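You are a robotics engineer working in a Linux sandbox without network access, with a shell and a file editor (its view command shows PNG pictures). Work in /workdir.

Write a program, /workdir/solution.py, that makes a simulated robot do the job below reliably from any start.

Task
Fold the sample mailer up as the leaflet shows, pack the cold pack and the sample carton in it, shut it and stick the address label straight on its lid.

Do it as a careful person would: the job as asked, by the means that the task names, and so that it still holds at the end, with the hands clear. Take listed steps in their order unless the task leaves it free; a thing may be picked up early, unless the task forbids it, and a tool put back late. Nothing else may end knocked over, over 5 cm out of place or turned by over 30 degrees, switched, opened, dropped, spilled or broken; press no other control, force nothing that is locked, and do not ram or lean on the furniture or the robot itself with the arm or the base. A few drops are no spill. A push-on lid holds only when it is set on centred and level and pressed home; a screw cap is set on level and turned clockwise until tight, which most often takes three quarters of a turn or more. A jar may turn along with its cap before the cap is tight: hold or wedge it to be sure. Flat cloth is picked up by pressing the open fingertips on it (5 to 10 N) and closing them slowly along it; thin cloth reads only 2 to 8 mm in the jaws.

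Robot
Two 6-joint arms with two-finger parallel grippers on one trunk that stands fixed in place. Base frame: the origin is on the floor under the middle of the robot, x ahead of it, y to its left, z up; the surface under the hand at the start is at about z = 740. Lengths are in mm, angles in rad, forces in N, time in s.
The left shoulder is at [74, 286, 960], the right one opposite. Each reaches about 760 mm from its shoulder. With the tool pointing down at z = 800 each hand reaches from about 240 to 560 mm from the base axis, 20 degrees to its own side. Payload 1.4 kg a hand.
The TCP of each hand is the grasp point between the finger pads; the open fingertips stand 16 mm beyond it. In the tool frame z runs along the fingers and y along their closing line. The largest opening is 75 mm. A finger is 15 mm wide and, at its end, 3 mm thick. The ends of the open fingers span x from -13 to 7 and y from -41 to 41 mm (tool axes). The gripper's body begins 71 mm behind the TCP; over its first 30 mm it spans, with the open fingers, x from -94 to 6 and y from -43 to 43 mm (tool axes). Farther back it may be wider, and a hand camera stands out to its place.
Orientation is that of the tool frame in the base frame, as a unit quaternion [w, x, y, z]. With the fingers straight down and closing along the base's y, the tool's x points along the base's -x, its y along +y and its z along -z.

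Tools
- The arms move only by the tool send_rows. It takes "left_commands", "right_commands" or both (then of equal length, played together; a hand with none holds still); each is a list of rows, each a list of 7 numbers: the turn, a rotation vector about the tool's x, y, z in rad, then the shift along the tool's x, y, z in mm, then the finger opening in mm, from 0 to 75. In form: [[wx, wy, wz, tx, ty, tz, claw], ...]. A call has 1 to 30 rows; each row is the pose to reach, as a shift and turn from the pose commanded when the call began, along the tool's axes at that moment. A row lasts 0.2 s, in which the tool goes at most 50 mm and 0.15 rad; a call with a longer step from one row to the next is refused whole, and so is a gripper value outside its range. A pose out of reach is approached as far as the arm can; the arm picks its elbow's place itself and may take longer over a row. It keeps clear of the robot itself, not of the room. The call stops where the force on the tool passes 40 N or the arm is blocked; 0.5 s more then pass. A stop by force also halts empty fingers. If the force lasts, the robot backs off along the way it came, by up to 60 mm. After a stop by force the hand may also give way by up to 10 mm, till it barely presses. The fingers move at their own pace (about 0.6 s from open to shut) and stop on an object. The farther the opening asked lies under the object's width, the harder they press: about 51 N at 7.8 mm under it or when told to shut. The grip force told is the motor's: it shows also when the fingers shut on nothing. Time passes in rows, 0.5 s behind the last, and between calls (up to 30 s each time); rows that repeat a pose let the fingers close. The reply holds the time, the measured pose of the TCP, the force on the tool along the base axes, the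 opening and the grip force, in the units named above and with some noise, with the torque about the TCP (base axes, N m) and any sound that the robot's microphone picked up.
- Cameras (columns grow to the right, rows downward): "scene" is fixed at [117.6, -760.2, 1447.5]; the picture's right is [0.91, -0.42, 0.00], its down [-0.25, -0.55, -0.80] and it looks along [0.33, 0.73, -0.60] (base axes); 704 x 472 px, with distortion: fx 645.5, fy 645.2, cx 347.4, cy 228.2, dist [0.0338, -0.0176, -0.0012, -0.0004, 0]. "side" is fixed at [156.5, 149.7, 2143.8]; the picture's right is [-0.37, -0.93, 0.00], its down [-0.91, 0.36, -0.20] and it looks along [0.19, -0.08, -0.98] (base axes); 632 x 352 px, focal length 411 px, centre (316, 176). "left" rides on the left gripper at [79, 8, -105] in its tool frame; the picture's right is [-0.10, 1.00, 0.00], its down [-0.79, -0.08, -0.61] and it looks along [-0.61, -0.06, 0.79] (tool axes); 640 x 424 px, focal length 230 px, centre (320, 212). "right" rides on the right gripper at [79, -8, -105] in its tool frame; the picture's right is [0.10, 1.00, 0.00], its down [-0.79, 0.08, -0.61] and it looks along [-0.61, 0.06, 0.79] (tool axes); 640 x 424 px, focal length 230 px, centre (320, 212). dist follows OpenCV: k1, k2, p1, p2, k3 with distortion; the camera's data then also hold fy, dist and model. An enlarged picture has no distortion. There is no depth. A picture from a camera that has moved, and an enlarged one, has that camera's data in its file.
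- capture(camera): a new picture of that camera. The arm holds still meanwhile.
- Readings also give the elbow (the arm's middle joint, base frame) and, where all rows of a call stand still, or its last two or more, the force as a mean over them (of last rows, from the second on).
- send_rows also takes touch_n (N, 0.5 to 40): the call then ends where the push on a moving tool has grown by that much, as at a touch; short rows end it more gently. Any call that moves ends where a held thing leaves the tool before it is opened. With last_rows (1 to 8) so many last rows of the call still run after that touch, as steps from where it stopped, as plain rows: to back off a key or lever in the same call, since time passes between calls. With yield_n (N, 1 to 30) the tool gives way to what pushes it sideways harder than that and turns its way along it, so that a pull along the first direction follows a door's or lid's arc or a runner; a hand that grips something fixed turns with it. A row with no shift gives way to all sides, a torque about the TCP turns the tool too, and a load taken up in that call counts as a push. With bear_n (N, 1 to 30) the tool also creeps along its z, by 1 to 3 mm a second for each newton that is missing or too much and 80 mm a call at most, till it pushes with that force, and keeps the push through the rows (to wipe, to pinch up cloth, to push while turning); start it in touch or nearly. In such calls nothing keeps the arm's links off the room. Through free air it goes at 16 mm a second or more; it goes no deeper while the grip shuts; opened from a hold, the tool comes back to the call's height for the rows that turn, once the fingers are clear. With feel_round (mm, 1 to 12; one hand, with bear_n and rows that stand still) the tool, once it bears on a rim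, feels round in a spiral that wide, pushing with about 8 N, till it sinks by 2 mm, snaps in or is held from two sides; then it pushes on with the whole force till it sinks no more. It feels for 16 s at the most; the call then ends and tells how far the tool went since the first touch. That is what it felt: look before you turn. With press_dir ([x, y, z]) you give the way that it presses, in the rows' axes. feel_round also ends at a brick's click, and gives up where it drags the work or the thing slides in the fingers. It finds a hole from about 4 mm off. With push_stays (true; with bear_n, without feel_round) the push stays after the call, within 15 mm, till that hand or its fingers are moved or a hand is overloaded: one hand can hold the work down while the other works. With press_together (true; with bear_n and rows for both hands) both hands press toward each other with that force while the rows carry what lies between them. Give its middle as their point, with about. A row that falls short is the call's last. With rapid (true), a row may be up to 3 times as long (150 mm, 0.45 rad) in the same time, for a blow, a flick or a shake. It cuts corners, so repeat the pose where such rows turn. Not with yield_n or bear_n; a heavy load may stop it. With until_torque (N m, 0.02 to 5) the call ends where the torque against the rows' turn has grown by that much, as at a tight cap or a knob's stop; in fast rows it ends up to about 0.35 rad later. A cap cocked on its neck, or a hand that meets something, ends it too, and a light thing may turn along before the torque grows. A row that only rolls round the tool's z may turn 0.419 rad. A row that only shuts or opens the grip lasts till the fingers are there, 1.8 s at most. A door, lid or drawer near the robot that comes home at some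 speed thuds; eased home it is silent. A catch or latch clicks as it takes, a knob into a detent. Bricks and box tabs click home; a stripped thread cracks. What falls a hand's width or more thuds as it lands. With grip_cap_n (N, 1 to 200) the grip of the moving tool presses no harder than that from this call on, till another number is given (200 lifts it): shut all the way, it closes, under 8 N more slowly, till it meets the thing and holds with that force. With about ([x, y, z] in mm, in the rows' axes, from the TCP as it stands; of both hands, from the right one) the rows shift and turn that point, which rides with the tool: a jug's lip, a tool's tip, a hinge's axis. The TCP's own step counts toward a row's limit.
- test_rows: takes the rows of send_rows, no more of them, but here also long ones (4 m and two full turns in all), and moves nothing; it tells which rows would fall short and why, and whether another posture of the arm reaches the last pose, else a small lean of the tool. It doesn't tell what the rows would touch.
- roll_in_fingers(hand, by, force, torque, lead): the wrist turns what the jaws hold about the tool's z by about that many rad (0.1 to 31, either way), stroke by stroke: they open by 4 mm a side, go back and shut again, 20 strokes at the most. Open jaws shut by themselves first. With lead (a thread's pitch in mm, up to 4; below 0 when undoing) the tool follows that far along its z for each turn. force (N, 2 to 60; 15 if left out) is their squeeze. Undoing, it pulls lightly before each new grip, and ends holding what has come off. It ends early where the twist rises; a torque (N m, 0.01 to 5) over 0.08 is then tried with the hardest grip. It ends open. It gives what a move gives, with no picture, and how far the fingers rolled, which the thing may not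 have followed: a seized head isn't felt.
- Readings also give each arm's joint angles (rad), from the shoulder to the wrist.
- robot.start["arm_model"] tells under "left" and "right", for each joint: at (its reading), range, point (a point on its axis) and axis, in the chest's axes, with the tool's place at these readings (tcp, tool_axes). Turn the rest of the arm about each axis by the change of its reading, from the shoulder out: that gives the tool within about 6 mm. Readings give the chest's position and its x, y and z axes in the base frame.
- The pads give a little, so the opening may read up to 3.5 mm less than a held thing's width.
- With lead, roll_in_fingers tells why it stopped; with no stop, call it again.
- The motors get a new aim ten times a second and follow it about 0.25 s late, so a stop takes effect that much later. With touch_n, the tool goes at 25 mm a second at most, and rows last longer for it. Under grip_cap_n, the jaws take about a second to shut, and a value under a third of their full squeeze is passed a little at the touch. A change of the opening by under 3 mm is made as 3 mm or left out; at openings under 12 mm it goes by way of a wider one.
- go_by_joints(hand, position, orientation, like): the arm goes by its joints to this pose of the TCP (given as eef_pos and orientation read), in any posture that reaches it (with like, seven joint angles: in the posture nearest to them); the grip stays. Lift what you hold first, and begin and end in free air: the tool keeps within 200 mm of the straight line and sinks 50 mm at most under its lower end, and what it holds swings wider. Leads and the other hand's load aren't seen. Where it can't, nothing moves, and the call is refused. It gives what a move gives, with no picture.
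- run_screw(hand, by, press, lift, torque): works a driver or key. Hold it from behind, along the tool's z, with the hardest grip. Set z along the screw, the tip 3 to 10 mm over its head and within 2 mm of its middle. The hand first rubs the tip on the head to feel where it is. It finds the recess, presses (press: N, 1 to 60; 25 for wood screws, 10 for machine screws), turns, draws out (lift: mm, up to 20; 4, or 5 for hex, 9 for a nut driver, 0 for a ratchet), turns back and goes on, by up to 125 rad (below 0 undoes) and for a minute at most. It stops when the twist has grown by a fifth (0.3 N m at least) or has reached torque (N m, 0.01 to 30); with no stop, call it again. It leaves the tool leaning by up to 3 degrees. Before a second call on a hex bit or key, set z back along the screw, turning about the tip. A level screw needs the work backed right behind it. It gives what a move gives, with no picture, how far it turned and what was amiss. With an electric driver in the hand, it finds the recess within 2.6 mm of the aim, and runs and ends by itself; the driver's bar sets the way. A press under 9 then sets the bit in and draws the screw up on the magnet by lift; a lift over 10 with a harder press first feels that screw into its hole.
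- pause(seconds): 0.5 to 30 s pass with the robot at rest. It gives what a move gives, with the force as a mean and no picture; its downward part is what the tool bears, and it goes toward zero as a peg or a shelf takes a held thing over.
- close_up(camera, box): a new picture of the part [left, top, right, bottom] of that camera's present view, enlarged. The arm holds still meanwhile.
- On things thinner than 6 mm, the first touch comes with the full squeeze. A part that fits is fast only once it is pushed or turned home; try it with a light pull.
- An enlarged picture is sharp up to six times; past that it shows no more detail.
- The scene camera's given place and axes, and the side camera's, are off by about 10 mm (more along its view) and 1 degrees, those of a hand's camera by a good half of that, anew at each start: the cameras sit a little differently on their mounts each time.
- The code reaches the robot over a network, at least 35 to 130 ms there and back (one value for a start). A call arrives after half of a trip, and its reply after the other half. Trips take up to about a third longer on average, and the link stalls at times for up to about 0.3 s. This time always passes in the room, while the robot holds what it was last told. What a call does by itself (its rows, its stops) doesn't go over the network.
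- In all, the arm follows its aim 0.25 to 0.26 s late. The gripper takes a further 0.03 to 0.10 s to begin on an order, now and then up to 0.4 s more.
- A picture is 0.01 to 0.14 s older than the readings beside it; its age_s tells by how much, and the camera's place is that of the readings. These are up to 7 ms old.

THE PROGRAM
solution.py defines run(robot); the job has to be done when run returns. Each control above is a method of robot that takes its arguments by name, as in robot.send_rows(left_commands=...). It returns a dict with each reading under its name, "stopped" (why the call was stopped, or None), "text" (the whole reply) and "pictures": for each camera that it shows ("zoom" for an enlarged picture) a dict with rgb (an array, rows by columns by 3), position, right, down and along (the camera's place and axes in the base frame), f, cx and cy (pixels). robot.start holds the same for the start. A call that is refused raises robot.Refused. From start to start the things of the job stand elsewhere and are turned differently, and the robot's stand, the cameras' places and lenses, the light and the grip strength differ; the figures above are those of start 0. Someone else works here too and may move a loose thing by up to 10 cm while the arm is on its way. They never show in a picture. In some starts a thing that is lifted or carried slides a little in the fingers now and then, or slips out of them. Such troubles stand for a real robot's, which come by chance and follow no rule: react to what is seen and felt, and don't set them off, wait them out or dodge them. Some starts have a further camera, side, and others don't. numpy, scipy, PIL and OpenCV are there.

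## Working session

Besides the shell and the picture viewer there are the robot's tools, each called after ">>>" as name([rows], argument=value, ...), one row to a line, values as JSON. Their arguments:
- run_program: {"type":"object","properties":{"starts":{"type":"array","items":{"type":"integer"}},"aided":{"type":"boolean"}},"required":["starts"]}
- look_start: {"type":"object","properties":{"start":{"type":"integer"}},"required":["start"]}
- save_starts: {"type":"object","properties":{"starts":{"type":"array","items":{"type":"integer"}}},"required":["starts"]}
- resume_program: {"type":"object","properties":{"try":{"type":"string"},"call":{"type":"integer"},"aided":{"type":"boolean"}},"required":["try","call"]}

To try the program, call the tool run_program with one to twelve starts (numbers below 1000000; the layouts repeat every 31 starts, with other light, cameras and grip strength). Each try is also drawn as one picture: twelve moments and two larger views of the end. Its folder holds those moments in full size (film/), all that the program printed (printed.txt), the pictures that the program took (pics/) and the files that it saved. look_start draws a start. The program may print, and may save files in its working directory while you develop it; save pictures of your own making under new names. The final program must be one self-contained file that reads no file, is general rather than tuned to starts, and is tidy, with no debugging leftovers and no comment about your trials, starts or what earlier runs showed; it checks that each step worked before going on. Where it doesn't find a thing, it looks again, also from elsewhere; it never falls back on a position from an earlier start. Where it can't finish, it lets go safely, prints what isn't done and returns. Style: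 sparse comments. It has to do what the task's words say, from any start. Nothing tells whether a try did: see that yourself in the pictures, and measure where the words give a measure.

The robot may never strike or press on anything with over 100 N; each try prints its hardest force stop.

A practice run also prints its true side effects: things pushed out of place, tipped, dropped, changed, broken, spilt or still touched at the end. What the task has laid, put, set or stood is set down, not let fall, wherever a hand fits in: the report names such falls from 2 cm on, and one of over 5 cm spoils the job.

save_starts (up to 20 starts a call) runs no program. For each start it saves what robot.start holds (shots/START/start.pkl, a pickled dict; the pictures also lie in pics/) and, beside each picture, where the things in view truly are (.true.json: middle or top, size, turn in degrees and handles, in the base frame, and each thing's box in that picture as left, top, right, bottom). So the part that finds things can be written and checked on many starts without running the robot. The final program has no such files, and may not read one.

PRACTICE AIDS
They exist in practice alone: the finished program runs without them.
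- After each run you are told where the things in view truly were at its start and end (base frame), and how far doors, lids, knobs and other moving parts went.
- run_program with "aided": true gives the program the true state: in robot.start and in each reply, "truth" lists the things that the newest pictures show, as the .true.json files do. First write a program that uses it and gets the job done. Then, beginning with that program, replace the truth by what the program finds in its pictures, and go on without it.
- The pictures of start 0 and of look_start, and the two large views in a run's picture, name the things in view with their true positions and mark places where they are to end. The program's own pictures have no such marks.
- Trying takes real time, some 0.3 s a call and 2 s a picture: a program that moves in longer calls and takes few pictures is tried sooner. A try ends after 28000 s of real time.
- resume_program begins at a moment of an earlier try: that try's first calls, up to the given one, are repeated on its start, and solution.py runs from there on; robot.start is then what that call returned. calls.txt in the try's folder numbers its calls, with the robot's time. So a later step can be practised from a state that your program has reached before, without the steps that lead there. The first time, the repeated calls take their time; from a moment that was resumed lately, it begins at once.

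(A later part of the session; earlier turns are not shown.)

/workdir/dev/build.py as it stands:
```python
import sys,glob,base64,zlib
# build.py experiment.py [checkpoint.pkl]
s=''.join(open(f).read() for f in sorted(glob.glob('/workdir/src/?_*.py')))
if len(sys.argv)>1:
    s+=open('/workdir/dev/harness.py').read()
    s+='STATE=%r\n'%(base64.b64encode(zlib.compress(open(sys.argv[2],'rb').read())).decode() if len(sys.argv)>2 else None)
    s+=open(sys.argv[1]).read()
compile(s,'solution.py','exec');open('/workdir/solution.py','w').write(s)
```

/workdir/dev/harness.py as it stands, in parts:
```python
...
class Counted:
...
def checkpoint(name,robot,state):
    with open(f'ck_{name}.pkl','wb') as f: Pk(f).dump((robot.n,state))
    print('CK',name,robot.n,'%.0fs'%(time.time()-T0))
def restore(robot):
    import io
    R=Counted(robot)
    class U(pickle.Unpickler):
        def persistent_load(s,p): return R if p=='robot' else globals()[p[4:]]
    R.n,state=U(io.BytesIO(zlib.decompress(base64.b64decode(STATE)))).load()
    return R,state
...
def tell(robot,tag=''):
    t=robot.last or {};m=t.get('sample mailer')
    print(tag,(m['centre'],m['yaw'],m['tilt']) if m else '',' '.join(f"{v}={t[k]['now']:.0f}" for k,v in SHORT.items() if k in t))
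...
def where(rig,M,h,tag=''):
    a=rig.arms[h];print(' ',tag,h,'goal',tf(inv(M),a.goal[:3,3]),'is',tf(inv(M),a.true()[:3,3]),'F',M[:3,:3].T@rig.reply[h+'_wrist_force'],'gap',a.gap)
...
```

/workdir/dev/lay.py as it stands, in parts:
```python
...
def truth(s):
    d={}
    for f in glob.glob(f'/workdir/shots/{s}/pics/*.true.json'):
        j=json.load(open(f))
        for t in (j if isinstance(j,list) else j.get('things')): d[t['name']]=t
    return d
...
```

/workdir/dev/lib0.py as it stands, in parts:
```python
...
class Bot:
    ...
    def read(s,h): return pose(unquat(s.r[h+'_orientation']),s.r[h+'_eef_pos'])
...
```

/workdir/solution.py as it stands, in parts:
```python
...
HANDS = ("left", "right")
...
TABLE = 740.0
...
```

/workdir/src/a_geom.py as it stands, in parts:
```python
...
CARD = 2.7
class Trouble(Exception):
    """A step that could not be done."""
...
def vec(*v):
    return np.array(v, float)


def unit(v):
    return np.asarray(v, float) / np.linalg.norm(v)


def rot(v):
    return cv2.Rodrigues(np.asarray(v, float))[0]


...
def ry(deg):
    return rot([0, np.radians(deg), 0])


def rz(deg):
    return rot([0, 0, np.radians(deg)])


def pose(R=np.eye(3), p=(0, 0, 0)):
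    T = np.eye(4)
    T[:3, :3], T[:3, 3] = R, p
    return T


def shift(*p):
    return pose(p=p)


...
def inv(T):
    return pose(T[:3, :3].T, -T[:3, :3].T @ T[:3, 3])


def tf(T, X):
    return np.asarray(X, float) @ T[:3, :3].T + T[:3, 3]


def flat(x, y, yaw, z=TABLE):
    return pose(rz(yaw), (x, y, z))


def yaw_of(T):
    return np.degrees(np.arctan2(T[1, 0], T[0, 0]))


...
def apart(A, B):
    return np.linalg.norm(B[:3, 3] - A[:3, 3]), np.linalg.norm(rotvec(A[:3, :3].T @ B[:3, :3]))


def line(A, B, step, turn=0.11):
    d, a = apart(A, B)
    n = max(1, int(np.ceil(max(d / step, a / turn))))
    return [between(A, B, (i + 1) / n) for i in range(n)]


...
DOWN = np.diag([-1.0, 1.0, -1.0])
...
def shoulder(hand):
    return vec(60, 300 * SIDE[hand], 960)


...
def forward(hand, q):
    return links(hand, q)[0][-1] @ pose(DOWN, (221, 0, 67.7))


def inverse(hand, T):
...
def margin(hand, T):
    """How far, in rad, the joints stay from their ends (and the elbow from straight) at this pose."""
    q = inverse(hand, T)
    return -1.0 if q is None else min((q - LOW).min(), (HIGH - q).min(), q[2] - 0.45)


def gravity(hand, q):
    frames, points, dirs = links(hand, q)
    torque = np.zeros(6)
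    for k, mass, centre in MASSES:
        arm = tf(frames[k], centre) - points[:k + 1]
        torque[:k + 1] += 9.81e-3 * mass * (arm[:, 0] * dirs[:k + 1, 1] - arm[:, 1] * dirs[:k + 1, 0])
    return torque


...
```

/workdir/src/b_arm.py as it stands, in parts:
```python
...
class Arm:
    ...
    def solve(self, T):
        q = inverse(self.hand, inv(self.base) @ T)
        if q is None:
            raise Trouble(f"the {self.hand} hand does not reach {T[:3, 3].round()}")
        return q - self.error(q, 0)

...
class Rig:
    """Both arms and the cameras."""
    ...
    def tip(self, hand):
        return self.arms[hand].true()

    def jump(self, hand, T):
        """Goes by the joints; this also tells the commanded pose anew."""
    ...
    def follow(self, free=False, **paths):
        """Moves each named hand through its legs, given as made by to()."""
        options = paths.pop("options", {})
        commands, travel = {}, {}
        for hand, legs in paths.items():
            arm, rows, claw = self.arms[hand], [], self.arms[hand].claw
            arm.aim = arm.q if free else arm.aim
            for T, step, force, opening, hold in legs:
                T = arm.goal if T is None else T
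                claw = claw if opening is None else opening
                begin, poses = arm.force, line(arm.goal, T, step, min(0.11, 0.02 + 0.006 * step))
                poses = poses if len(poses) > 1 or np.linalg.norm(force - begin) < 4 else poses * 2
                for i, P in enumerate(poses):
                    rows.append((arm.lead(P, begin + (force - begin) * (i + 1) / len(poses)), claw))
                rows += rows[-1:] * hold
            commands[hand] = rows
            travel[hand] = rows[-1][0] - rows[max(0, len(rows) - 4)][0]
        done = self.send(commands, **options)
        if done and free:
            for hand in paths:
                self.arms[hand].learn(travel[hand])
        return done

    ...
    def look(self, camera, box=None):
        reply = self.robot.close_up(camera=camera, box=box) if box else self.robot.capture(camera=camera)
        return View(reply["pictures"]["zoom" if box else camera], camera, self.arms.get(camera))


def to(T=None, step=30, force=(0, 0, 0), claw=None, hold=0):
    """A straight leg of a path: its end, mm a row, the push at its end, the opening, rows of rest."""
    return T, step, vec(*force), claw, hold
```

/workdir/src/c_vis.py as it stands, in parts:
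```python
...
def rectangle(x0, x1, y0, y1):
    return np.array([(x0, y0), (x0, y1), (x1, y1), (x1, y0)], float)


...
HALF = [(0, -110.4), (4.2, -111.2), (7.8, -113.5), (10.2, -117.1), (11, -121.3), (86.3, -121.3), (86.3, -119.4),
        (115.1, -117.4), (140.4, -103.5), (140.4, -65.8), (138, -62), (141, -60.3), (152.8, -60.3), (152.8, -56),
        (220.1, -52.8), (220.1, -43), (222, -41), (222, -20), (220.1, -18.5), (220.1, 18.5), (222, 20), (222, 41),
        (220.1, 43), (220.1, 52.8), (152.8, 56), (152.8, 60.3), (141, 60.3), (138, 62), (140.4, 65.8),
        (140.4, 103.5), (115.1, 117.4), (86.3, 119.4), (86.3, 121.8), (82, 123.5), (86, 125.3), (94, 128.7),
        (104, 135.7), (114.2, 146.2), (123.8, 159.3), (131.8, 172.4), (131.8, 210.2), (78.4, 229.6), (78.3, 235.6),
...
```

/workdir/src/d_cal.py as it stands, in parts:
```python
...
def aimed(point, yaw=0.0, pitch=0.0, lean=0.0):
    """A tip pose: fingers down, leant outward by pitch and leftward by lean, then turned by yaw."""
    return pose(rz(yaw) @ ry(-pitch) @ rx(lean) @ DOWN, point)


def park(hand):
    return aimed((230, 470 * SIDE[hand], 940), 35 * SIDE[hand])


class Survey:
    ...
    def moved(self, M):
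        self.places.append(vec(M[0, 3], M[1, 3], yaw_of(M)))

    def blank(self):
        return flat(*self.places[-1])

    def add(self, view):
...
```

```bash
cd /workdir; cat > src/e_box.py <<'E'


# ---------------------------------------------------------------- the mailer

def mirrored(points, s):
    return np.array([(s * x, y) for x, y in points], float)


def whole(half):
    return np.array(half + [(-x, y) for x, y in half[::-1]], float)


EAR = [(85, 62), (136, 62), (140.4, 65.8), (140.4, 103.5), (115.1, 117.4), (85, 119.4)]
WING = [(76.7, 123.5), (86, 125.3), (94, 128.7), (104, 135.7), (114.2, 146.2), (123.8, 159.3), (131.8, 172.4),
        (131.8, 210.2), (76.7, 230)]
INNER = [(158.1, -56), (220.1, -52.8), (220.1, 52.8), (158.1, 56)]

# Each panel: its parent, a point of its crease, the way from the crease into it, its outline. All as they lie flat.
PANELS = {
    "floor": (None, (0, 0), (1, 0), rectangle(-88.2, 88.2, -59, 59)),
    "front": ("floor", (0, -59), (0, -1), whole([(86.3, -59), (86.3, -121.3)] + HALF[4:0:-1])),
    "back": ("floor", (0, 59), (0, 1), rectangle(-86.3, 86.3, 59, 122.2)),
    "lid": ("back", (0, 122.2), (0, 1), rectangle(-78, 78, 122.2, 236.8)),
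    "tuck": ("lid", (0, 236.8), (0, 1), whole([(73, 236.8)] + HALF[-5:])),
}
for hand_name, sign in (("left", -1), ("right", 1)):
    PANELS.update({
        hand_name + " front ear": ("front", (85 * sign, 0), (sign, 0), mirrored(EAR, sign) * (1, -1)),
        hand_name + " back ear": ("back", (85 * sign, 0), (sign, 0), mirrored(EAR, sign)),
        hand_name + " outer": ("floor", (88.2 * sign, 0), (sign, 0), mirrored(rectangle(88.2, 151.4, -60.3, 60.3), sign)),
        hand_name + " top": (hand_name + " outer", (151.4 * sign, 0), (sign, 0), mirrored(rectangle(151.4, 158.1, -56, 56), sign)),
        hand_name + " inner": (hand_name + " top", (158.1 * sign, 0), (sign, 0), mirrored(INNER, sign)),
        hand_name + " wing": ("lid", (76.7 * sign, 0), (sign, 0), mirrored(WING, sign)),
    })


def frame(panel, angles):
    """Where a panel's flat coordinates go, in the mailer's frame, with the creases at these angles."""
    parent, (x, y), (dx, dy), _ = PANELS[panel]
    if parent is None:
        return np.eye(4)
    R, P = rot(np.radians(angles.get(panel, 0)) * vec(dy, -dx, 0)), vec(x, y, CARD / 2)
    return frame(parent, angles) @ pose(R, P - R @ P)


def spot(panel, angles, x, y, z=CARD / 2):
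    return tf(frame(panel, angles), (x, y, z))


def tool(point, heading=90.0, tilt=0.0, roll=0.0):
    """A tip pose in the mailer's frame, for the left hand.

    The fingers lean by tilt so that they point toward heading. With no roll the jaws close across that
    heading and the camera is underneath; roll turns the hand counterclockwise as seen from above.
    """
    return pose(rz(heading) @ ry(-tilt) @ rz(roll) @ DOWN, point)


def for_hand(hand, T):
    """The left hand's pose, or its mirror image for the right hand."""
    return T if hand == "left" else np.diag([-1.0, 1, 1, 1]) @ T @ np.diag([1.0, -1, 1, 1])


def hull(gap):
    """Points on the hand, in the tip frame."""
    points = [(x, s * (gap / 2 + thick), -d) for d in range(0, 88, 8) for s in (-1, 1) for thick in (0, 3 + 0.2 * d)
              for x in np.linspace(7, -13 - 0.75 * max(0, d - 25), 2 + d // 25)]
    points += [(x, y, z) for x in np.linspace(-94, 6, 5) for y in np.linspace(-52, 52, 5) for z in (-87, -117)]
    points += [(35 * np.cos(a) - 44, 35 * np.sin(a), z) for a in np.arange(8) * np.pi / 4 for z in range(-130, -231, -25)]
    points += [(x, 0, -125) for x in (20, 40)] + [(79 + x, y, z - 121) for x in (-16, 16) for y in (-20, 20) for z in (-16, 12)]
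    return np.array(points, float)
E
cat > dev/chk.py <<'E'
import glob,numpy as np
exec(''.join(open(f).read() for f in sorted(glob.glob('/workdir/src/?_*.py'))))
np.set_printoptions(precision=1,suppress=True,linewidth=200)
def pdist(P,panel,angles):
    Q=tf(inv(frame(panel,angles)),P);poly=PANELS[panel][3].astype(np.float32)
    d=np.array([max(0,-cv2.pointPolygonTest(poly,(float(x),float(y)),True)) for x,y,_ in Q])
    return np.hypot(d,Q[:,2]-CARD/2)
def check(hand,T,angles={},gap=0,other=None,skip=(),places=((365,0),(400,0),(385,60),(385,-40)),tag='',depth=30):
    """T is for the left hand, in the mailer frame"""
    T=for_hand(hand,T);H=hull(gap);P=tf(T,H[H[:,2]<-depth])
    ds={p:pdist(P,p,angles).min() for p in PANELS if p not in skip};near=sorted(ds,key=ds.get)[:2]
    ms=[];beam=999
    for x,y in places:
        M=flat(x,y,-90);ms.append(margin(hand,M@T));W=tf(M,P)
        beam=min(beam,np.hypot(np.maximum(W[:,0]-165,0),np.maximum(abs(W[:,2]-835)-25,0)).min())
    s=f"{tag} {hand[0]} tip{T[:3,3].round()} margin {np.array(ms).round(2).tolist()} table {P[:,2].min():.0f} beam {beam:.0f} "+' '.join(f'{p}:{ds[p]:.0f}' for p in near)
    if other is not None: s+=' other %.0f'%np.linalg.norm(P[:,None]-tf(other,hull(0))[None],axis=2).min()
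    print(s)
E
cat > tmp/c1.py <<'E'
import sys;sys.path.insert(0,'/workdir/dev')
from chk import *
hold=tool((-45,-35,2.7),45,45,90);O=for_hand('right',hold)
for roll in (90,-90,180): check('right',tool((-45,-35,2.7),45,45,roll),{'back':120},tag=f'hold{roll}')
for lean in (0,10): check('left',tool((-141,85,0),0,5,90) if not lean else tool((-141,85,0),63,11,27),other=O,tag='scoop ear')
for th,e,a in ((0,32,0),(20,28,5),(45,20,12),(90,20,10),(120,25,5),(150,32,0),(175,38,0)):
    ang={'back':th}
    check('left',tool(spot('back',ang,-70 if th else -92,100,-3 if th else 0),-a,90-e,90),ang,other=O if th<125 else None,tag=f'BW{th}')
E
python3 tmp/c1.py
```

```text
hold90 r tip[ 45. -35.   3.] margin [0.38, 0.51, 0.55, 0.39] table 19 beam 19 right wing:4 front:17
hold-90 r tip[ 45. -35.   3.] margin [0.37, 0.46, 0.62, 0.3] table 19 beam 10 floor:17 front:17
hold180 r tip[ 45. -35.   3.] margin [-1.05, -0.98, -1.04, -0.89] table -2 beam 0 lid:2 tuck:8
scoop ear l tip[-141.   85.    0.] margin [0.73, 0.59, 0.7, 0.61] table 31 beam 190 left back ear:31 left outer:35 other 195
scoop ear l tip[-141.   85.    0.] margin [1.02, 0.91, 1.0, 0.91] table 29 beam 168 left back ear:29 left outer:31 other 189
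BW0 l tip[-92. 100.   0.] margin [0.53, 0.53, 0.52, 0.55] table 2 beam 205 left back ear:8 left wing:28 other 202
BW20 l tip[-70.  99.  11.] margin [0.46, 0.46, 0.46, 0.47] table 6 beam 212 left back ear:0 left wing:5 other 190
BW45 l tip[-70.  91.  27.] margin [0.32, 0.05, -0.01, 0.31] table 8 beam 218 left back ear:3 left wing:3 other 192
BW90 l tip[-70.  63.  42.] margin [0.31, 0.32, 0.33, 0.32] table 23 beam 186 left back ear:2 left wing:10 other 178
BW120 l tip[-70.  42.  39.] margin [0.41, 0.41, 0.41, 0.43] table 29 beam 156 left back ear:3 left wing:13 other 164
BW150 l tip[-70.  26.  26.] margin [0.55, 0.55, 0.52, 0.58] table 28 beam 131 left back ear:9 back:18
BW175 l tip[-70.  19.   9.] margin [0.66, 0.66, 0.63, 0.69] table 22 beam 124 left back ear:16 left outer:20
```

```bash
cd /workdir; python3 - <<'E'
s=open('src/b_arm.py').read()
s=s.replace('''                begin, poses = arm.force, line(arm.goal, T, step, min(0.11, 0.02 + 0.006 * step))
''','''                begin = arm.force
                poses = line(arm.goal, T, step, min(0.11, 0.02 + 0.006 * step)) if step else swing(hand, arm.goal, T)
''')
s=s.replace('''"""A straight leg of a path: its end, mm a row, the push at its end, the opening, rows of rest."""''','''"""A leg of a path: its end, mm a row (0: by the joints), the push at its end, the opening, rows of rest."""''')
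open('src/b_arm.py','w').write(s)
s=open('src/a_geom.py').read()
s=s.replace('''def gravity(hand, q):''','''def swing(hand, A, B):
    """The poses from A to B with all joints turning evenly."""
    a, b = inverse(hand, A), inverse(hand, B)
    if a is None or b is None:
        raise Trouble(f"the {hand} hand does not reach {B[:3, 3].round()}")
    n = int(max(abs(b - a).max() / 0.11, apart(A, B)[0] / 40)) + 1
    return [forward(hand, a + (b - a) * (i + 1) / n) for i in range(n)]


def gravity(hand, q):''')
open('src/a_geom.py','w').write(s)
E
cat >> dev/harness.py <<'E'
def raised(T,h): return shift(0,0,h)@T
def backed(T,d): return T@shift(0,0,-d)
class X:
    def __init__(s,rig,M): s.rig=rig;s.M=M
    def legs(s,h,legs):
        S=vec(1 if h=='left' else -1,1,1)
        return [(None if T is None else s.M@for_hand(h,T),st,s.M[:3,:3]@(F*S),c,ho) for T,st,F,c,ho in legs]
    def do(s,free=False,**p): return s.rig.follow(free=free,**{h:s.legs(h,l) for h,l in p.items()})
    def w(s,h,tag=''): where(s.rig,s.M,h,tag)
    def peek(s,tag,P=(0,0,50),size=150,cam='scene'): return peek(s.rig,tf(s.M,P),tag,size,cam)
def trueM(robot):
    m=robot.truth['sample mailer'];return flat(*m['centre'][:2],m['yaw'])
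E
cat > dev/e9.py <<'E'
def run(robot):
    robot,(rig,sv)=restore(robot);M=sv.blank()
    G=tool((0,-20,CARD),90,12,0);N=flat(385,0,-90);d=unit(N[:3,3]-M[:3,3])
    rig.follow(free=True,right=[to(raised(M@G,90),0,claw=70),to(raised(M@G,12),20),to(M@G,4)])
    rig.follow(right=[to(force=(0,0,-6),hold=1),to(force=2.5*d+vec(0,0,-6)),to(N@G,12,2.5*d+vec(0,0,-6)),to(force=(0,0,-6),hold=2)]);where(rig,N,'right','dragged')
    rig.follow(right=[to(),to(raised(N@G,20),8),to(N@tool((0,-10,110),110,15,0),20,claw=60,hold=2)])
    sv.moved(N);print(sv.add(rig.look('right')),sv.solve(),sv.places);tell(robot)
    rig.follow(free=True,right=[to(N@for_hand('right',tool((-60,-35,110),25,45,-90)),0,claw=0)])
    checkpoint('placed',robot,(rig,sv))
    x=X(rig,sv.blank());H=tool((-45,-35,CARD),25,45,-90)
    x.do(right=[to(raised(H,15),20),to(H,4),to(H,force=(0,0,-14),hold=1)]);x.w('right','hold')
    def walk(panel,px,py,heading,roll,end,push=7,h='left'):
        a=lambda k:{panel:k};d=rz(heading)[:,0]
        P=lambda k,out=0,up=0:tool(spot(panel,a(k),px-out*d[0],py-out*d[1],0)+vec(0,0,up),heading,5,roll)
        F=lambda k:push*frame(panel,a(k))[:3,:3]@d
        x.do(free=True,**{h:[to(P(0,14,90),0,claw=0),to(P(0,14,15),20),to(P(0,14,-1.5),5)]})
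        x.do(**{h:[to(P(0,2,-1.5),4),to(P(0,2,-1.5),force=F(0)+vec(0,0,-1),hold=1)]+[to(P(k,2),3,F(k)) for k in range(10,end+1,10)]});x.w(h,'walk')
        x.do(**{h:[to(),to(P(end,20),10),to(P(end/2,25),20)]})
    walk('left back ear',-140.4,88,0,90,50);x.peek('ear')
    checkpoint('ear',robot,(rig,sv))
    S=lambda th,px,z,e:tool(spot('back',{'back':th},px,98,z),0,90-e,90)
    x.do(free=True,left=[to(S(0,-170,40,34),0),to(S(0,-160,0,34),8)])
    x.do(left=[to(S(0,-92,0,34),8),to(S(10,-90,0,33),3),to(S(20,-86,-2,30),3)]);x.w('left');x.peek('shovel',(-80,80,20),100)
    x.do(left=[to(S(25,-68,-4,28),5)]+[to(S(k,-68,-3,25),6) for k in range(35,121,10)]);x.w('left');x.w('right');x.peek('bw115')
    x.do(right=[to(),to(raised(backed(H,20),10),10),to(shift(-120,0,0)@raised(backed(H,30),20),25),to(shift(-200,0,120)@H,30)])
    x.do(left=[to(S(k,-68,-3,e),6) for k,e in((125,26),(135,28),(145,30),(155,33),(165,36),(175,38))]+[to(force=(0,0,-3),hold=2)]);x.w('left');x.peek('bw175')
    x.do(left=[to(S(k,-68,-3,e),10) for k,e in((160,35),(140,30),(120,26),(100,25),(80,25),(60,25))]+[to(S(60,-170,-3,25),20),to(raised(S(60,-200,-3,25),80),30,hold=3)]);x.peek('free')
    checkpoint('bw',robot,(rig,sv))
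E
python3 dev/build.py dev/e9.py runs/011_start16/ck_cal.pkl
```

```text
(no output)
```

>>> resume_program(try="011_start16", call=28, aided=true)

```text
start 16: the program crashed; ended at 73 s after 0 calls; force stops 0; side effects: none; picture: runs/015_start16/film.png
truly, at the start (base frame, mm): sample mailer middle [441.0, 112.0, 741.0], turned -89.0 degrees; cold pack middle [543.0, 429.0, 749.0], turned 109.0 degrees; sample mailer inside top [445.0, 112.0, 743.0], turned -89.0 degrees; sample carton middle [361.0, 412.0, 749.0], turned 177.0 degrees; address label middle [485.0, -301.0, 816.0], turned -54.0 degrees; sample mailer right front ear middle [355.0, -1.0, 741.0], turned to -0.0 degrees (shut 90.0, open 0.0); sample mailer left front ear middle [349.0, 221.0, 741.0], turned to -0.0 degrees (shut 90.0, open 0.0); sample mailer left inner wall middle [437.0, 301.0, 741.0], turned to 0.0 degrees (shut 90.0, open 0.0); sample mailer left wall top middle [437.0, 267.0, 741.0], turned to 0.0 degrees (shut 90.0, open 0.0); sample mailer left outer wall middle [438.0, 232.0, 741.0], turned to -0.0 degrees (shut 90.0, open 0.0); sample mailer front wall middle [351.0, 110.0, 741.0], turned to 0.0 degrees (shut 90.0, open 0.0); sample mailer right wall top middle [445.0, -43.0, 741.0], turned to 0.0 degrees (shut 90.0, open 0.0); sample mailer right outer wall middle [444.0, -8.0, 741.0], turned to -0.0 degrees (shut 90.0, open 0.0); sample mailer right inner wall middle [446.0, -77.0, 741.0], turned to 0.0 degrees (shut 90.0, open 0.0); sample mailer left back ear middle [528.0, 225.0, 741.0], turned to 0.0 degrees (shut 90.0, open 0.0); sample mailer right back ear middle [533.0, 3.0, 741.0], turned to 0.0 degrees (shut 90.0, open 0.0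)
truly, at the end (base frame, mm): sample mailer middle [441.0, 112.0, 741.0], turned -89.0 degrees; cold pack middle [543.0, 429.0, 749.0], turned 109.0 degrees; sample mailer inside top [445.0, 112.0, 743.0], turned -89.0 degrees; sample carton middle [361.0, 412.0, 749.0], turned 177.0 degrees; address label middle [485.0, -301.0, 816.0], turned -54.0 degrees; sample mailer left inner wall middle [437.0, 301.0, 741.0], turned to 0.0 degrees (shut 90.0, open 0.0); sample mailer left front ear middle [349.0, 221.0, 741.0], turned to -0.0 degrees (shut 90.0, open 0.0); sample mailer left wall top middle [437.0, 267.0, 741.0], turned to 0.0 degrees (shut 90.0, open 0.0); sample mailer left outer wall middle [438.0, 232.0, 741.0], turned to -0.0 degrees (shut 90.0, open 0.0); label feeder middle [534.0, -265.0, 777.0], turned -54.0 degrees; sample mailer front wall middle [351.0, 110.0, 741.0], turned to 0.0 degrees (shut 90.0, open 0.0); sample mailer left back ear middle [528.0, 225.0, 741.0], turned to 0.0 degrees (shut 90.0, open 0.0)
truly, parts that move: sample mailer right front ear turns from 90 (shut) to 0 (open) degrees: -0 at the start, -0 to -0 on the way, -0 at the end; sample mailer left front ear turns from 90 (shut) to 0 (open) degrees: -0 at the start, -0 to -0 on the way, -0 at the end; sample mailer left inner wall turns from 90 (shut) to 0 (open) degrees: 0 at the start, 0 to 0 on the way, 0 at the end; sample mailer left wall top turns from 90 (shut) to 0 (open) degrees: 0 at the start, 0 to 0 on the way, 0 at the end; sample mailer left outer wall turns from 90 (shut) to 0 (open) degrees: -0 at the start, -0 to -0 on the way, -0 at the end; sample mailer front wall turns from 90 (shut) to 0 (open) degrees: 0 at the start, 0 to 0 on the way, 0 at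 the end; sample mailer right wall top turns from 90 (shut) to 0 (open) degrees: 0 at the start, 0 to 0 on the way, 0 at the end; sample mailer right outer wall turns from 90 (shut) to 0 (open) degrees: -0 at the start, -0 to -0 on the way, -0 at the end
Traceback (most recent call last):
  File "solution.py", line 743, in run
    rig.follow(free=True,right=[to(raised(M@G,90),0,claw=70),to(raised(M@G,12),20),to(M@G,4)])
    ~~~~~~~~~~^^^^^^^^^^^^^^^^^^^^^^^^^^^^^^^^^^^^^^^^^^^^^^^^^^^^^^^^^^^^^^^^^^^^^^^^^^^^^^^^
  File "solution.py", line 315, in follow
    poses = line(arm.goal, T, step, min(0.11, 0.02 + 0.006 * step)) if step else swing(hand, arm.goal, T)
                                                                                 ~~~~~^^^^^^^^^^^^^^^^^^^
  File "solution.py", line 158, in swing
    raise Trouble(f"the {hand} hand does not reach {B[:3, 3].round()}")
<run_path>.Trouble: the right hand does not reach [419. 109. 833.]
```

```bash
cd /workdir; cat > dev/dry.py <<'E'
"""Plays solution.py against a kinematic stand-in: reach, joint ends, table, beam, other hand."""
import sys,os,pickle,numpy as np,builtins
os.makedirs('/workdir/tmp/dry',exist_ok=True);os.chdir('/workdir/tmp/dry')
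G={'__name__':'sol'};exec(compile(open('/workdir/solution.py').read(),'solution.py','exec'),G);globals().update({k:v for k,v in G.items() if not k.startswith('__')})
st=pickle.load(open(f'/workdir/shots/{sys.argv[1] if len(sys.argv)>1 else 16}/start.pkl','rb'))
say=print
class Fake:
    Refused=RuntimeError;start=st;n=0
    def __getattr__(s,k):
        def f(**a):
            r=dict(st);r['pictures']={k:st['pictures']['scene'] for k in('scene','side','zoom')}|{h:st['pictures'][h] for h in HANDS} if k in('capture','close_up') else {}
            r['text']='';return r
        return f
rows=[0]
def send(s,commands,**o):
    n=max(len(c) for c in commands.values());rows[0]+=n;worst={}
    for i in range(n):
        P={}
        for h,arm in s.arms.items():
            if h in commands: arm.command,arm.claw=commands[h][min(i,len(commands[h])-1)];arm.gap=arm.claw;arm.q=arm.command
            T=forward(h,arm.q);H=hull(arm.claw);P[h]=tf(T,H[H[:,2]<-45])
            if h in commands:
                for k,v,lim in(('margin',margin(h,T),.1),('table',P[h][:,2].min()-TABLE,-8),('beam',np.hypot(np.maximum(P[h][:,0]-165,0),np.maximum(abs(P[h][:,2]-835)-25,0)).min(),8)):
                    if v<min(lim,worst.get(h+k,(99,))[0]): worst[h+k]=(round(v,2),i)
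        v=np.linalg.norm(P['left'][::3,None]-P['right'][None,::3],axis=2).min()
        if v<min(35,worst.get('hands',(99,))[0]): worst['hands']=(round(v),i)
    for h in commands: s.arms[h].q=s.arms[h].aim
    if worst:
        f=sys._getframe();L=[]
        while f: L+=[f'{f.f_code.co_name}:{f.f_lineno}'] if f.f_code.co_filename=='solution.py' and f.f_code.co_name not in('follow','do') else [];f=f.f_back
        say('WARN',L[:2],n,{k:(float(a),b) for k,(a,b) in worst.items()})
    return True
G['Rig'].send=send;G['Rig'].settle=lambda *a,**k:None;G['Arm'].learn=lambda *a:None
G['Survey'].add=lambda *a:True;G['Survey'].solve=lambda *a:0
for k in('peek','tell','tipcam','where','keep','checkpoint','print'): G[k]=lambda *a,**k:None
G['ang']=lambda *a:'';G['DRY']=True
G['run'](Fake());say('dry run done; rows',rows[0])
E
python3 - <<'E'
s=open('/workdir/dev/e9.py').read()
s=s.replace("G=tool((0,-20,CARD),90,12,0)","G=tool((-20,-20,CARD),80,8,0)")
a=s.index("    rig.follow(free=True,right=[to(raised(M@G");b=s.index("    rig.follow(free=True,right=[to(N@for_hand")
s=s[:a]+s[a:b].replace('right','left').replace("(0,-10,110),110","(-10,-10,110),70")+"    rig.follow(free=True,left=[to(N@tool((-200,60,130),30,10,60),0,claw=0)])\n"+s[b:]
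open('/workdir/dev/e9.py','w').write(s)
E
python3 dev/build.py dev/e9.py runs/011_start16/ck_cal.pkl; python3 dev/dry.py
```

```text
WARN ['run:751'] 12 {'righttable': (-24.95, 11)}
WARN ['run:762'] 15 {'lefttable': (-10.51, 14)}
WARN ['run:764'] 22 {'lefttable': (-8.03, 3)}
WARN ['run:765'] 15 {'rightmargin': (0.0, 8)}
dry run done; rows 233
```

```bash
cd /workdir; python3 - <<'E'
s=open('/workdir/dev/dry.py').read()
s=s.replace("G['Rig'].send=send;","G['STIFFNESS']=np.full(6,1e9);G['Arm'].band=lambda s,q:np.zeros(6);G['Rig'].send=send;")
open('/workdir/dev/dry.py','w').write(s)
s=open('/workdir/dev/e9.py').read()
s=s.replace("to(shift(-120,0,0)@raised(backed(H,30),20),25),to(shift(-200,0,120)@H,30)","to(tool((-170,-30,50),50,35,-70),25),to(tool((-220,-20,120),70,20,-40),30)")
open('/workdir/dev/e9.py','w').write(s)
E
python3 dev/build.py dev/e9.py runs/011_start16/ck_cal.pkl; python3 dev/dry.py
```

```text
dry run done; rows 239
```

>>> resume_program(try="011_start16", call=28, aided=true)

```text
start 16: the program ran to its end; ended at 137 s after 22 calls; force stops 0; side effects: none; picture: runs/016_start16/film.png
truly, at the start (base frame, mm): sample mailer middle [441.0, 112.0, 741.0], turned -89.0 degrees; cold pack middle [543.0, 429.0, 749.0], turned 109.0 degrees; sample mailer inside top [445.0, 112.0, 743.0], turned -89.0 degrees; sample carton middle [361.0, 412.0, 749.0], turned 177.0 degrees; address label middle [485.0, -301.0, 816.0], turned -54.0 degrees; sample mailer right front ear middle [355.0, -1.0, 741.0], turned to -0.0 degrees (shut 90.0, open 0.0); sample mailer left front ear middle [349.0, 221.0, 741.0], turned to -0.0 degrees (shut 90.0, open 0.0); sample mailer left inner wall middle [437.0, 301.0, 741.0], turned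 to 0.0 degrees (shut 90.0, open 0.0); sample mailer left wall top middle [437.0, 267.0, 741.0], turned to 0.0 degrees (shut 90.0, open 0.0); sample mailer left outer wall middle [438.0, 232.0, 741.0], turned to -0.0 degrees (shut 90.0, open 0.0); sample mailer front wall middle [351.0, 110.0, 741.0], turned to 0.0 degrees (shut 90.0, open 0.0); sample mailer right wall top middle [445.0, -43.0, 741.0], turned to 0.0 degrees (shut 90.0, open 0.0); sample mailer right outer wall middle [444.0, -8.0, 741.0], turned to -0.0 degrees (shut 90.0, open 0.0); sample mailer right inner wall middle [446.0, -77.0, 741.0], turned to 0.0 degrees (shut 90.0, open 0.0); sample mailer left back ear middle [528.0, 225.0, 741.0], turned to 0.0 degrees (shut 90.0, open 0.0); sample mailer right back ear middle [533.0, 3.0, 741.0], turned to 0.0 degrees (shut 90.0, open 0.0)
truly, at the end (base frame, mm): sample mailer middle [423.0, 65.0, 742.0], turned -89.0 degrees; cold pack middle [543.0, 429.0, 749.0], turned 109.0 degrees; sample mailer inside top [427.0, 65.0, 743.0], turned -89.0 degrees; sample carton middle [361.0, 412.0, 749.0], turned 177.0 degrees; address label middle [485.0, -301.0, 816.0], turned -54.0 degrees; sample mailer left inner wall middle [421.0, 254.0, 742.0], turned to 0.0 degrees (shut 90.0, open 0.0); sample mailer left wall top middle [421.0, 219.0, 742.0], turned to -0.0 degrees (shut 90.0, open 0.0); sample mailer left back ear middle [511.0, 177.0, 742.0], turned to 0.1 degrees (shut 90.0, open 0.0); sample mailer left outer wall middle [421.0, 185.0, 742.0], turned to 0.0 degrees (shut 90.0, open 0.0); sample mailer right inner wall middle [425.0, -125.0, 742.0], turned to -0.0 degrees (shut 90.0, open 0.0); sample mailer right wall top middle [424.0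, -90.0, 742.0], turned to 0.0 degrees (shut 90.0, open 0.0); label feeder middle [534.0, -265.0, 777.0], turned -54.0 degrees; sample mailer right outer wall middle [424.0, -55.0, 742.0], turned to 0.0 degrees (shut 90.0, open 0.0); sample mailer left lid wing middle [602.0, 167.0, 742.0], turned to 0.0 degrees (shut 90.0, open 0.0); sample mailer left front ear middle [332.0, 175.0, 742.0], turned to 0.1 degrees (shut 90.0, open 0.0); sample mailer right front ear middle [335.0, -48.0, 742.0], turned to 0.0 degrees (shut 90.0, open 0.0)
truly, parts that move: sample mailer right front ear turns from 90 (shut) to 0 (open) degrees: -0 at the start, -0 to -0 on the way, 0 at the end; sample mailer left front ear turns from 90 (shut) to 0 (open) degrees: -0 at the start, -0 to 0.1 on the way, 0.1 at the end; sample mailer left inner wall turns from 90 (shut) to 0 (open) degrees: 0 at the start, 0 to 0 on the way, 0 at the end; sample mailer left wall top turns from 90 (shut) to 0 (open) degrees: 0 at the start, 0 to 0 on the way, -0 at the end; sample mailer left outer wall turns from 90 (shut) to 0 (open) degrees: -0 at the start, -0 to -0 on the way, 0 at the end; sample mailer front wall turns from 90 (shut) to 0 (open) degrees: 0 at the start, 0 to 0.1 on the way, 0 at the end; sample mailer right wall top turns from 90 (shut) to 0 (open) degrees: 0 at the start, 0 to 0 on the way, 0 at the end; sample mailer right outer wall turns from 90 (shut) to 0 (open) degrees: -0 at the start, -0 to -0 on the way, 0 at the end
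  dragged left goal [-20.  -20.    2.7] is [-25.7 -12.3   3. ] F [-3.5 -0.7  6.8] gap 69.8
True 9.98529021111909 [array([430.1,  97.4, -89.9]), array([396.4,  13.9, -86.8])]
 ([417.0, 66.0, 742.0], -86.0, 0) FW=0 BW=-0 LFE=0 RFE=0 LBE=0 RBE=0 LO=0 LT=0 RO=0 RT=0 RI=0
CK placed 35 28s
  hold right goal [ 45.  -35.    2.7] is [ 47.1 -39.2  -2.7] F [ 4.  -2.2 15.2] gap 0.0
  walk left goal [-122.9   88.    44.5] is [-102.    86.9   33.7] F [-0.  -0.5 -0.5] gap 0.0
ear ([417.0, 67.0, 742.0], -86.0, 0) FW=0 BW=-0 RFE=0 LBE=-0 LO=-0 LT=0 LI=0 RO=0 RT=-0 RI=-0 LW=0
CK ear 40 47s
   left goal [-86.   96.8  11.5] is [-86.4  94.7   8.4] F [ 0.7 -0.7  0.9] gap 0.0
shovel ([422.0, 64.0, 742.0], -89.0, 0) FW=0 BW=-0 RFE=0 LBE=0 LO=0 LT=-0 RO=0 RT=0 RI=-0 LID=0 LW=0
   left goal [-68.   46.5  38.5] is [-68.4  45.3  37.3] F [-0.1  2.5 -1.4] gap 0.0
   right goal [ 45.  -35.    2.7] is [ 46.8 -38.8  -2.3] F [ 1.8 -2.4 16.6] gap 0.0
bw115 ([422.0, 64.0, 742.0], -89.0, 0) FW=0 BW=-0 LFE=0 RFE=0 LBE=0 RBE=0 LO=0 LT=-0 RO=0 RT=0 RI=-0
   left goal [-68.   20.5   9.1] is [-72.1  18.2   3.3] F [-0.8  1.6  4.1] gap 0.0
bw175 ([423.0, 65.0, 741.0], -89.0, 0) FW=0 BW=-0 LFE=0 RFE=0 LBE=0 LO=0 LT=-0 LI=0 RO=0 RT=0 RI=-0
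free ([423.0, 65.0, 742.0], -89.0, 0) LFE=0 RFE=0 LBE=0 LO=0 LT=-0 LI=0 RO=0 RT=0 RI=-0 LW=0
CK bw 50 79s
```

```bash
cd /workdir; cat > dev/e10.py <<'E'
def run(robot):
    robot,(rig,sv)=restore(robot)
    def now():
        rig.look('side');return trueM(robot) if not globals().get('DRY') else flat(441,112,-89)
    k=1
    for gap,tilt,roll,N,step,mu in((0,8,0,6,12,.4),(70,0,0,6,12,.4),(70,0,0,14,12,.4),(70,20,0,6,5,.4),(70,8,0,3,5,.4),(0,30,90,8,12,.4),(70,8,0,8,12,0)):
        M=now();G=M@tool((-30,-30,CARD),90,tilt,roll);d=vec(-.5,-.86,0)*k;k=-k;G2=shift(*(60*d))@G
        rig.follow(free=True,left=[to(raised(G,60),0,claw=gap),to(raised(G,12),20),to(G,4)])
        rig.follow(left=[to(force=(0,0,-N),hold=1)]);a=rig.tip('left')[:3,3];f0=vec(*rig.reply['left_wrist_force'])
        F=mu*N*d+vec(0,0,-N)
        rig.follow(left=[to(force=F),to(G2,step,F)]);b=rig.tip('left')[:3,3];f=vec(*rig.reply['left_wrist_force']);B=now()
        print(gap,tilt,roll,N,step,mu,'tip',b-a,'z',round(b[2]-740,1),'blank',(B-M)[:2,3],round(yaw_of(B)-yaw_of(M)),'F0',f0,'F',f,round(f@d,1))
        rig.follow(left=[to(force=(0,0,-2)),to(raised(G2,40),8)])
E
python3 dev/build.py dev/e10.py runs/011_start16/ck_cal.pkl; python3 dev/dry.py
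```

```text
WARN ['run:747'] 19 {'leftmargin': (0.08, 18)}
WARN ['run:748'] 3 {'leftmargin': (0.08, 2)}
WARN ['run:750'] 6 {'leftmargin': (0.08, 0)}
dry run done; rows 217
```

>>> resume_program(try="011_start16", call=28, aided=true)

```text
start 16: the program ran to its end; ended at 136 s after 42 calls; force stops 0; side effects: none; picture: runs/017_start16/film.png
truly, at the start (base frame, mm): sample mailer middle [441.0, 112.0, 741.0], turned -89.0 degrees; cold pack middle [543.0, 429.0, 749.0], turned 109.0 degrees; sample mailer inside top [445.0, 112.0, 743.0], turned -89.0 degrees; sample carton middle [361.0, 412.0, 749.0], turned 177.0 degrees; address label middle [485.0, -301.0, 816.0], turned -54.0 degrees; sample mailer right front ear middle [355.0, -1.0, 741.0], turned to -0.0 degrees (shut 90.0, open 0.0); sample mailer left front ear middle [349.0, 221.0, 741.0], turned to -0.0 degrees (shut 90.0, open 0.0); sample mailer left inner wall middle [437.0, 301.0, 741.0], turned to 0.0 degrees (shut 90.0, open 0.0); sample mailer left wall top middle [437.0, 267.0, 741.0], turned to 0.0 degrees (shut 90.0, open 0.0); sample mailer left outer wall middle [438.0, 232.0, 741.0], turned to -0.0 degrees (shut 90.0, open 0.0); sample mailer front wall middle [351.0, 110.0, 741.0], turned to 0.0 degrees (shut 90.0, open 0.0); sample mailer right wall top middle [445.0, -43.0, 741.0], turned to 0.0 degrees (shut 90.0, open 0.0); sample mailer right outer wall middle [444.0, -8.0, 741.0], turned to -0.0 degrees (shut 90.0, open 0.0); sample mailer right inner wall middle [446.0, -77.0, 741.0], turned to 0.0 degrees (shut 90.0, open 0.0); sample mailer left back ear middle [528.0, 225.0, 741.0], turned to 0.0 degrees (shut 90.0, open 0.0); sample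 mailer right back ear middle [533.0, 3.0, 741.0], turned to 0.0 degrees (shut 90.0, open 0.0)
truly, at the end (base frame, mm): sample mailer middle [444.0, 117.0, 742.0], turned -97.0 degrees; cold pack middle [543.0, 429.0, 749.0], turned 109.0 degrees; sample mailer inside top [448.0, 117.0, 743.0], turned -97.0 degrees; sample carton middle [361.0, 412.0, 749.0], turned 177.0 degrees; address label middle [485.0, -301.0, 816.0], turned -54.0 degrees; sample mailer front wall middle [354.0, 129.0, 742.0], turned to 0.0 degrees (shut 90.0, open 0.0); sample mailer left front ear middle [369.0, 239.0, 742.0], turned to 0.0 degrees (shut 90.0, open 0.0); sample mailer left outer wall middle [459.0, 236.0, 742.0], turned to 0.0 degrees (shut 90.0, open 0.0); sample mailer right front ear middle [341.0, 18.0, 742.0], turned to 0.0 degrees (shut 90.0, open 0.0); sample mailer right outer wall middle [429.0, -2.0, 742.0], turned to 0.0 degrees (shut 90.0, open 0.0); sample mailer back wall middle [534.0, 106.0, 742.0], turned to -0.0 degrees (shut 90.0, open 0.0); sample mailer left wall top middle [463.0, 271.0, 742.0], turned to -0.0 degrees (shut 90.0, open 0.0); sample mailer right wall top middle [424.0, -36.0, 742.0], turned to 0.0 degrees (shut 90.0, open 0.0); sample mailer left back ear middle [546.0, 217.0, 742.0], turned to 0.0 degrees (shut 90.0, open 0.0); sample mailer right back ear middle [518.0, -4.0, 742.0], turned to 0.0 degrees (shut 90.0, open 0.0); sample mailer left inner wall middle [467.0, 305.0, 742.0], turned to 0.0 degrees (shut 90.0, open 0.0)
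truly, parts that move: sample mailer right front ear turns from 90 (shut) to 0 (open) degrees: -0 at the start, -0 to -0 on the way, 0 at the end; sample mailer left front ear turns from 90 (shut) to 0 (open) degrees: -0 at the start, -0 to -0 on the way, 0 at the end; sample mailer left inner wall turns from 90 (shut) to 0 (open) degrees: 0 at the start, 0 to 0 on the way, 0 at the end; sample mailer left wall top turns from 90 (shut) to 0 (open) degrees: 0 at the start, 0 to 0 on the way, -0 at the end; sample mailer left outer wall turns from 90 (shut) to 0 (open) degrees: -0 at the start, -0 to -0 on the way, 0 at the end; sample mailer front wall turns from 90 (shut) to 0 (open) degrees: 0 at the start, 0 to 0 on the way, 0 at the end; sample mailer right wall top turns from 90 (shut) to 0 (open) degrees: 0 at the start, 0 to 0 on the way, 0 at the end; sample mailer right outer wall turns from 90 (shut) to 0 (open) degrees: -0 at the start, -0 to -0 on the way, 0 at the end
0 8 0 6 12 0.4 tip [-32.5 -55.9   0.3] z 2.5 blank [ -7. -13.] 2 F0 [-0.2  0.2  8.7] F [-0.2  1.   0.2] -0.8
70 0 0 6 12 0.4 tip [27.7 47.9  0.3] z 1.6 blank [ 7. 29.] -6 F0 [ 2.3 -2.  10.3] F [-3.  -1.7  6.1] -3.0
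70 0 0 14 12 0.4 tip [-21.2 -52.2  -0.2] z 0.6 blank [-12. -27.] 2 F0 [ 1.1  1.  16.3] F [3.4 3.8 9.6] -5.0
70 20 0 6 5 0.4 tip [29.1 46.3  0.4] z 4.0 blank [16. 30.] -5 F0 [-0.7 -0.7  9.3] F [-3.8 -1.6  7.7] -3.3
70 8 0 3 5 0.4 tip [-24.7 -49.    0.4] z 2.9 blank [-11. -18.] 2 F0 [0.6 0.9 5.9] F [ 2.9 -1.   0.8] -0.6
0 30 90 8 12 0.4 tip [27.2 42.1  1. ] z 1.9 blank [21. 26.] -5 F0 [-2.4 -1.3 12.7] F [-5.8 -2.3 12.1] -4.9
70 8 0 8 12 0 tip [-15.  -35.5   2.7] z 4.5 blank [ -9. -20.] 2 F0 [ 1.   1.3 12.4] F [2.2 2.1 3.6] -2.9
```

```bash
cd /workdir; cat > dev/e11.py <<'E'
def run(robot):
    robot=Counted(robot);rig=Rig(robot)
    cam='side' if 'side' in robot.start['pictures'] else 'scene'
    def now():
        rig.look(cam);return trueM(robot) if not globals().get('DRY') else flat(441,112,-89)
    for h in HANDS: rig.jump(h,park(h))
    M=now();C=tf(M,(0,40,CARD));h='left' if C[1]>0 else 'right'
    P=min((tf(M,(x,y,CARD)) for x in(-25,0,25) for y in(-50,0,50,100,170)),key=lambda p:np.linalg.norm(p[:2]-shoulder(h)[:2]))
    d=unit((shoulder(h)-P)*(1,1,0));az=np.degrees(np.arctan2(-d[1],-d[0]))
    out=[]
    for N,D,turn,step in((14,50*d,0,12),(14,-50*d,0,3),(14,0*d,-50,12),(8,0*d,50,12)):
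        M=now();G=aimed(P,az-turn/2,0 if turn else 8);P=P+D;G2=aimed(P,az+turn/2,0 if turn else 8)
        rig.follow(free=True,**{h:[to(raised(G,50),0,claw=75),to(raised(G,15),20),to(raised(G,-3),4)]})
        rig.follow(**{h:[to(force=(0,0,-N),hold=1)]});A=rig.tip(h)
        F=.45*N*D/50+vec(0,0,-N)
        rig.follow(**{h:[to(force=F),to(raised(G2,-3),step,F,hold=1)]});Z=rig.tip(h);B=now()
        moved=tf(B@inv(M),A[:3,3])-A[:3,3];t=(Z-A)[:3,3]
        out.append(f"turn {yaw_of(B@inv(M)):.0f}/{yaw_of(Z@inv(A)):.0f}" if turn else f"drag {moved@t/(t@t):.2f}")
        rig.follow(**{h:[to(force=(0,0,-2)),to(raised(G2,40),8)]})
    print(out)
E
python3 dev/build.py dev/e11.py; python3 dev/dry.py
```

```text
dry run done; rows 142
```

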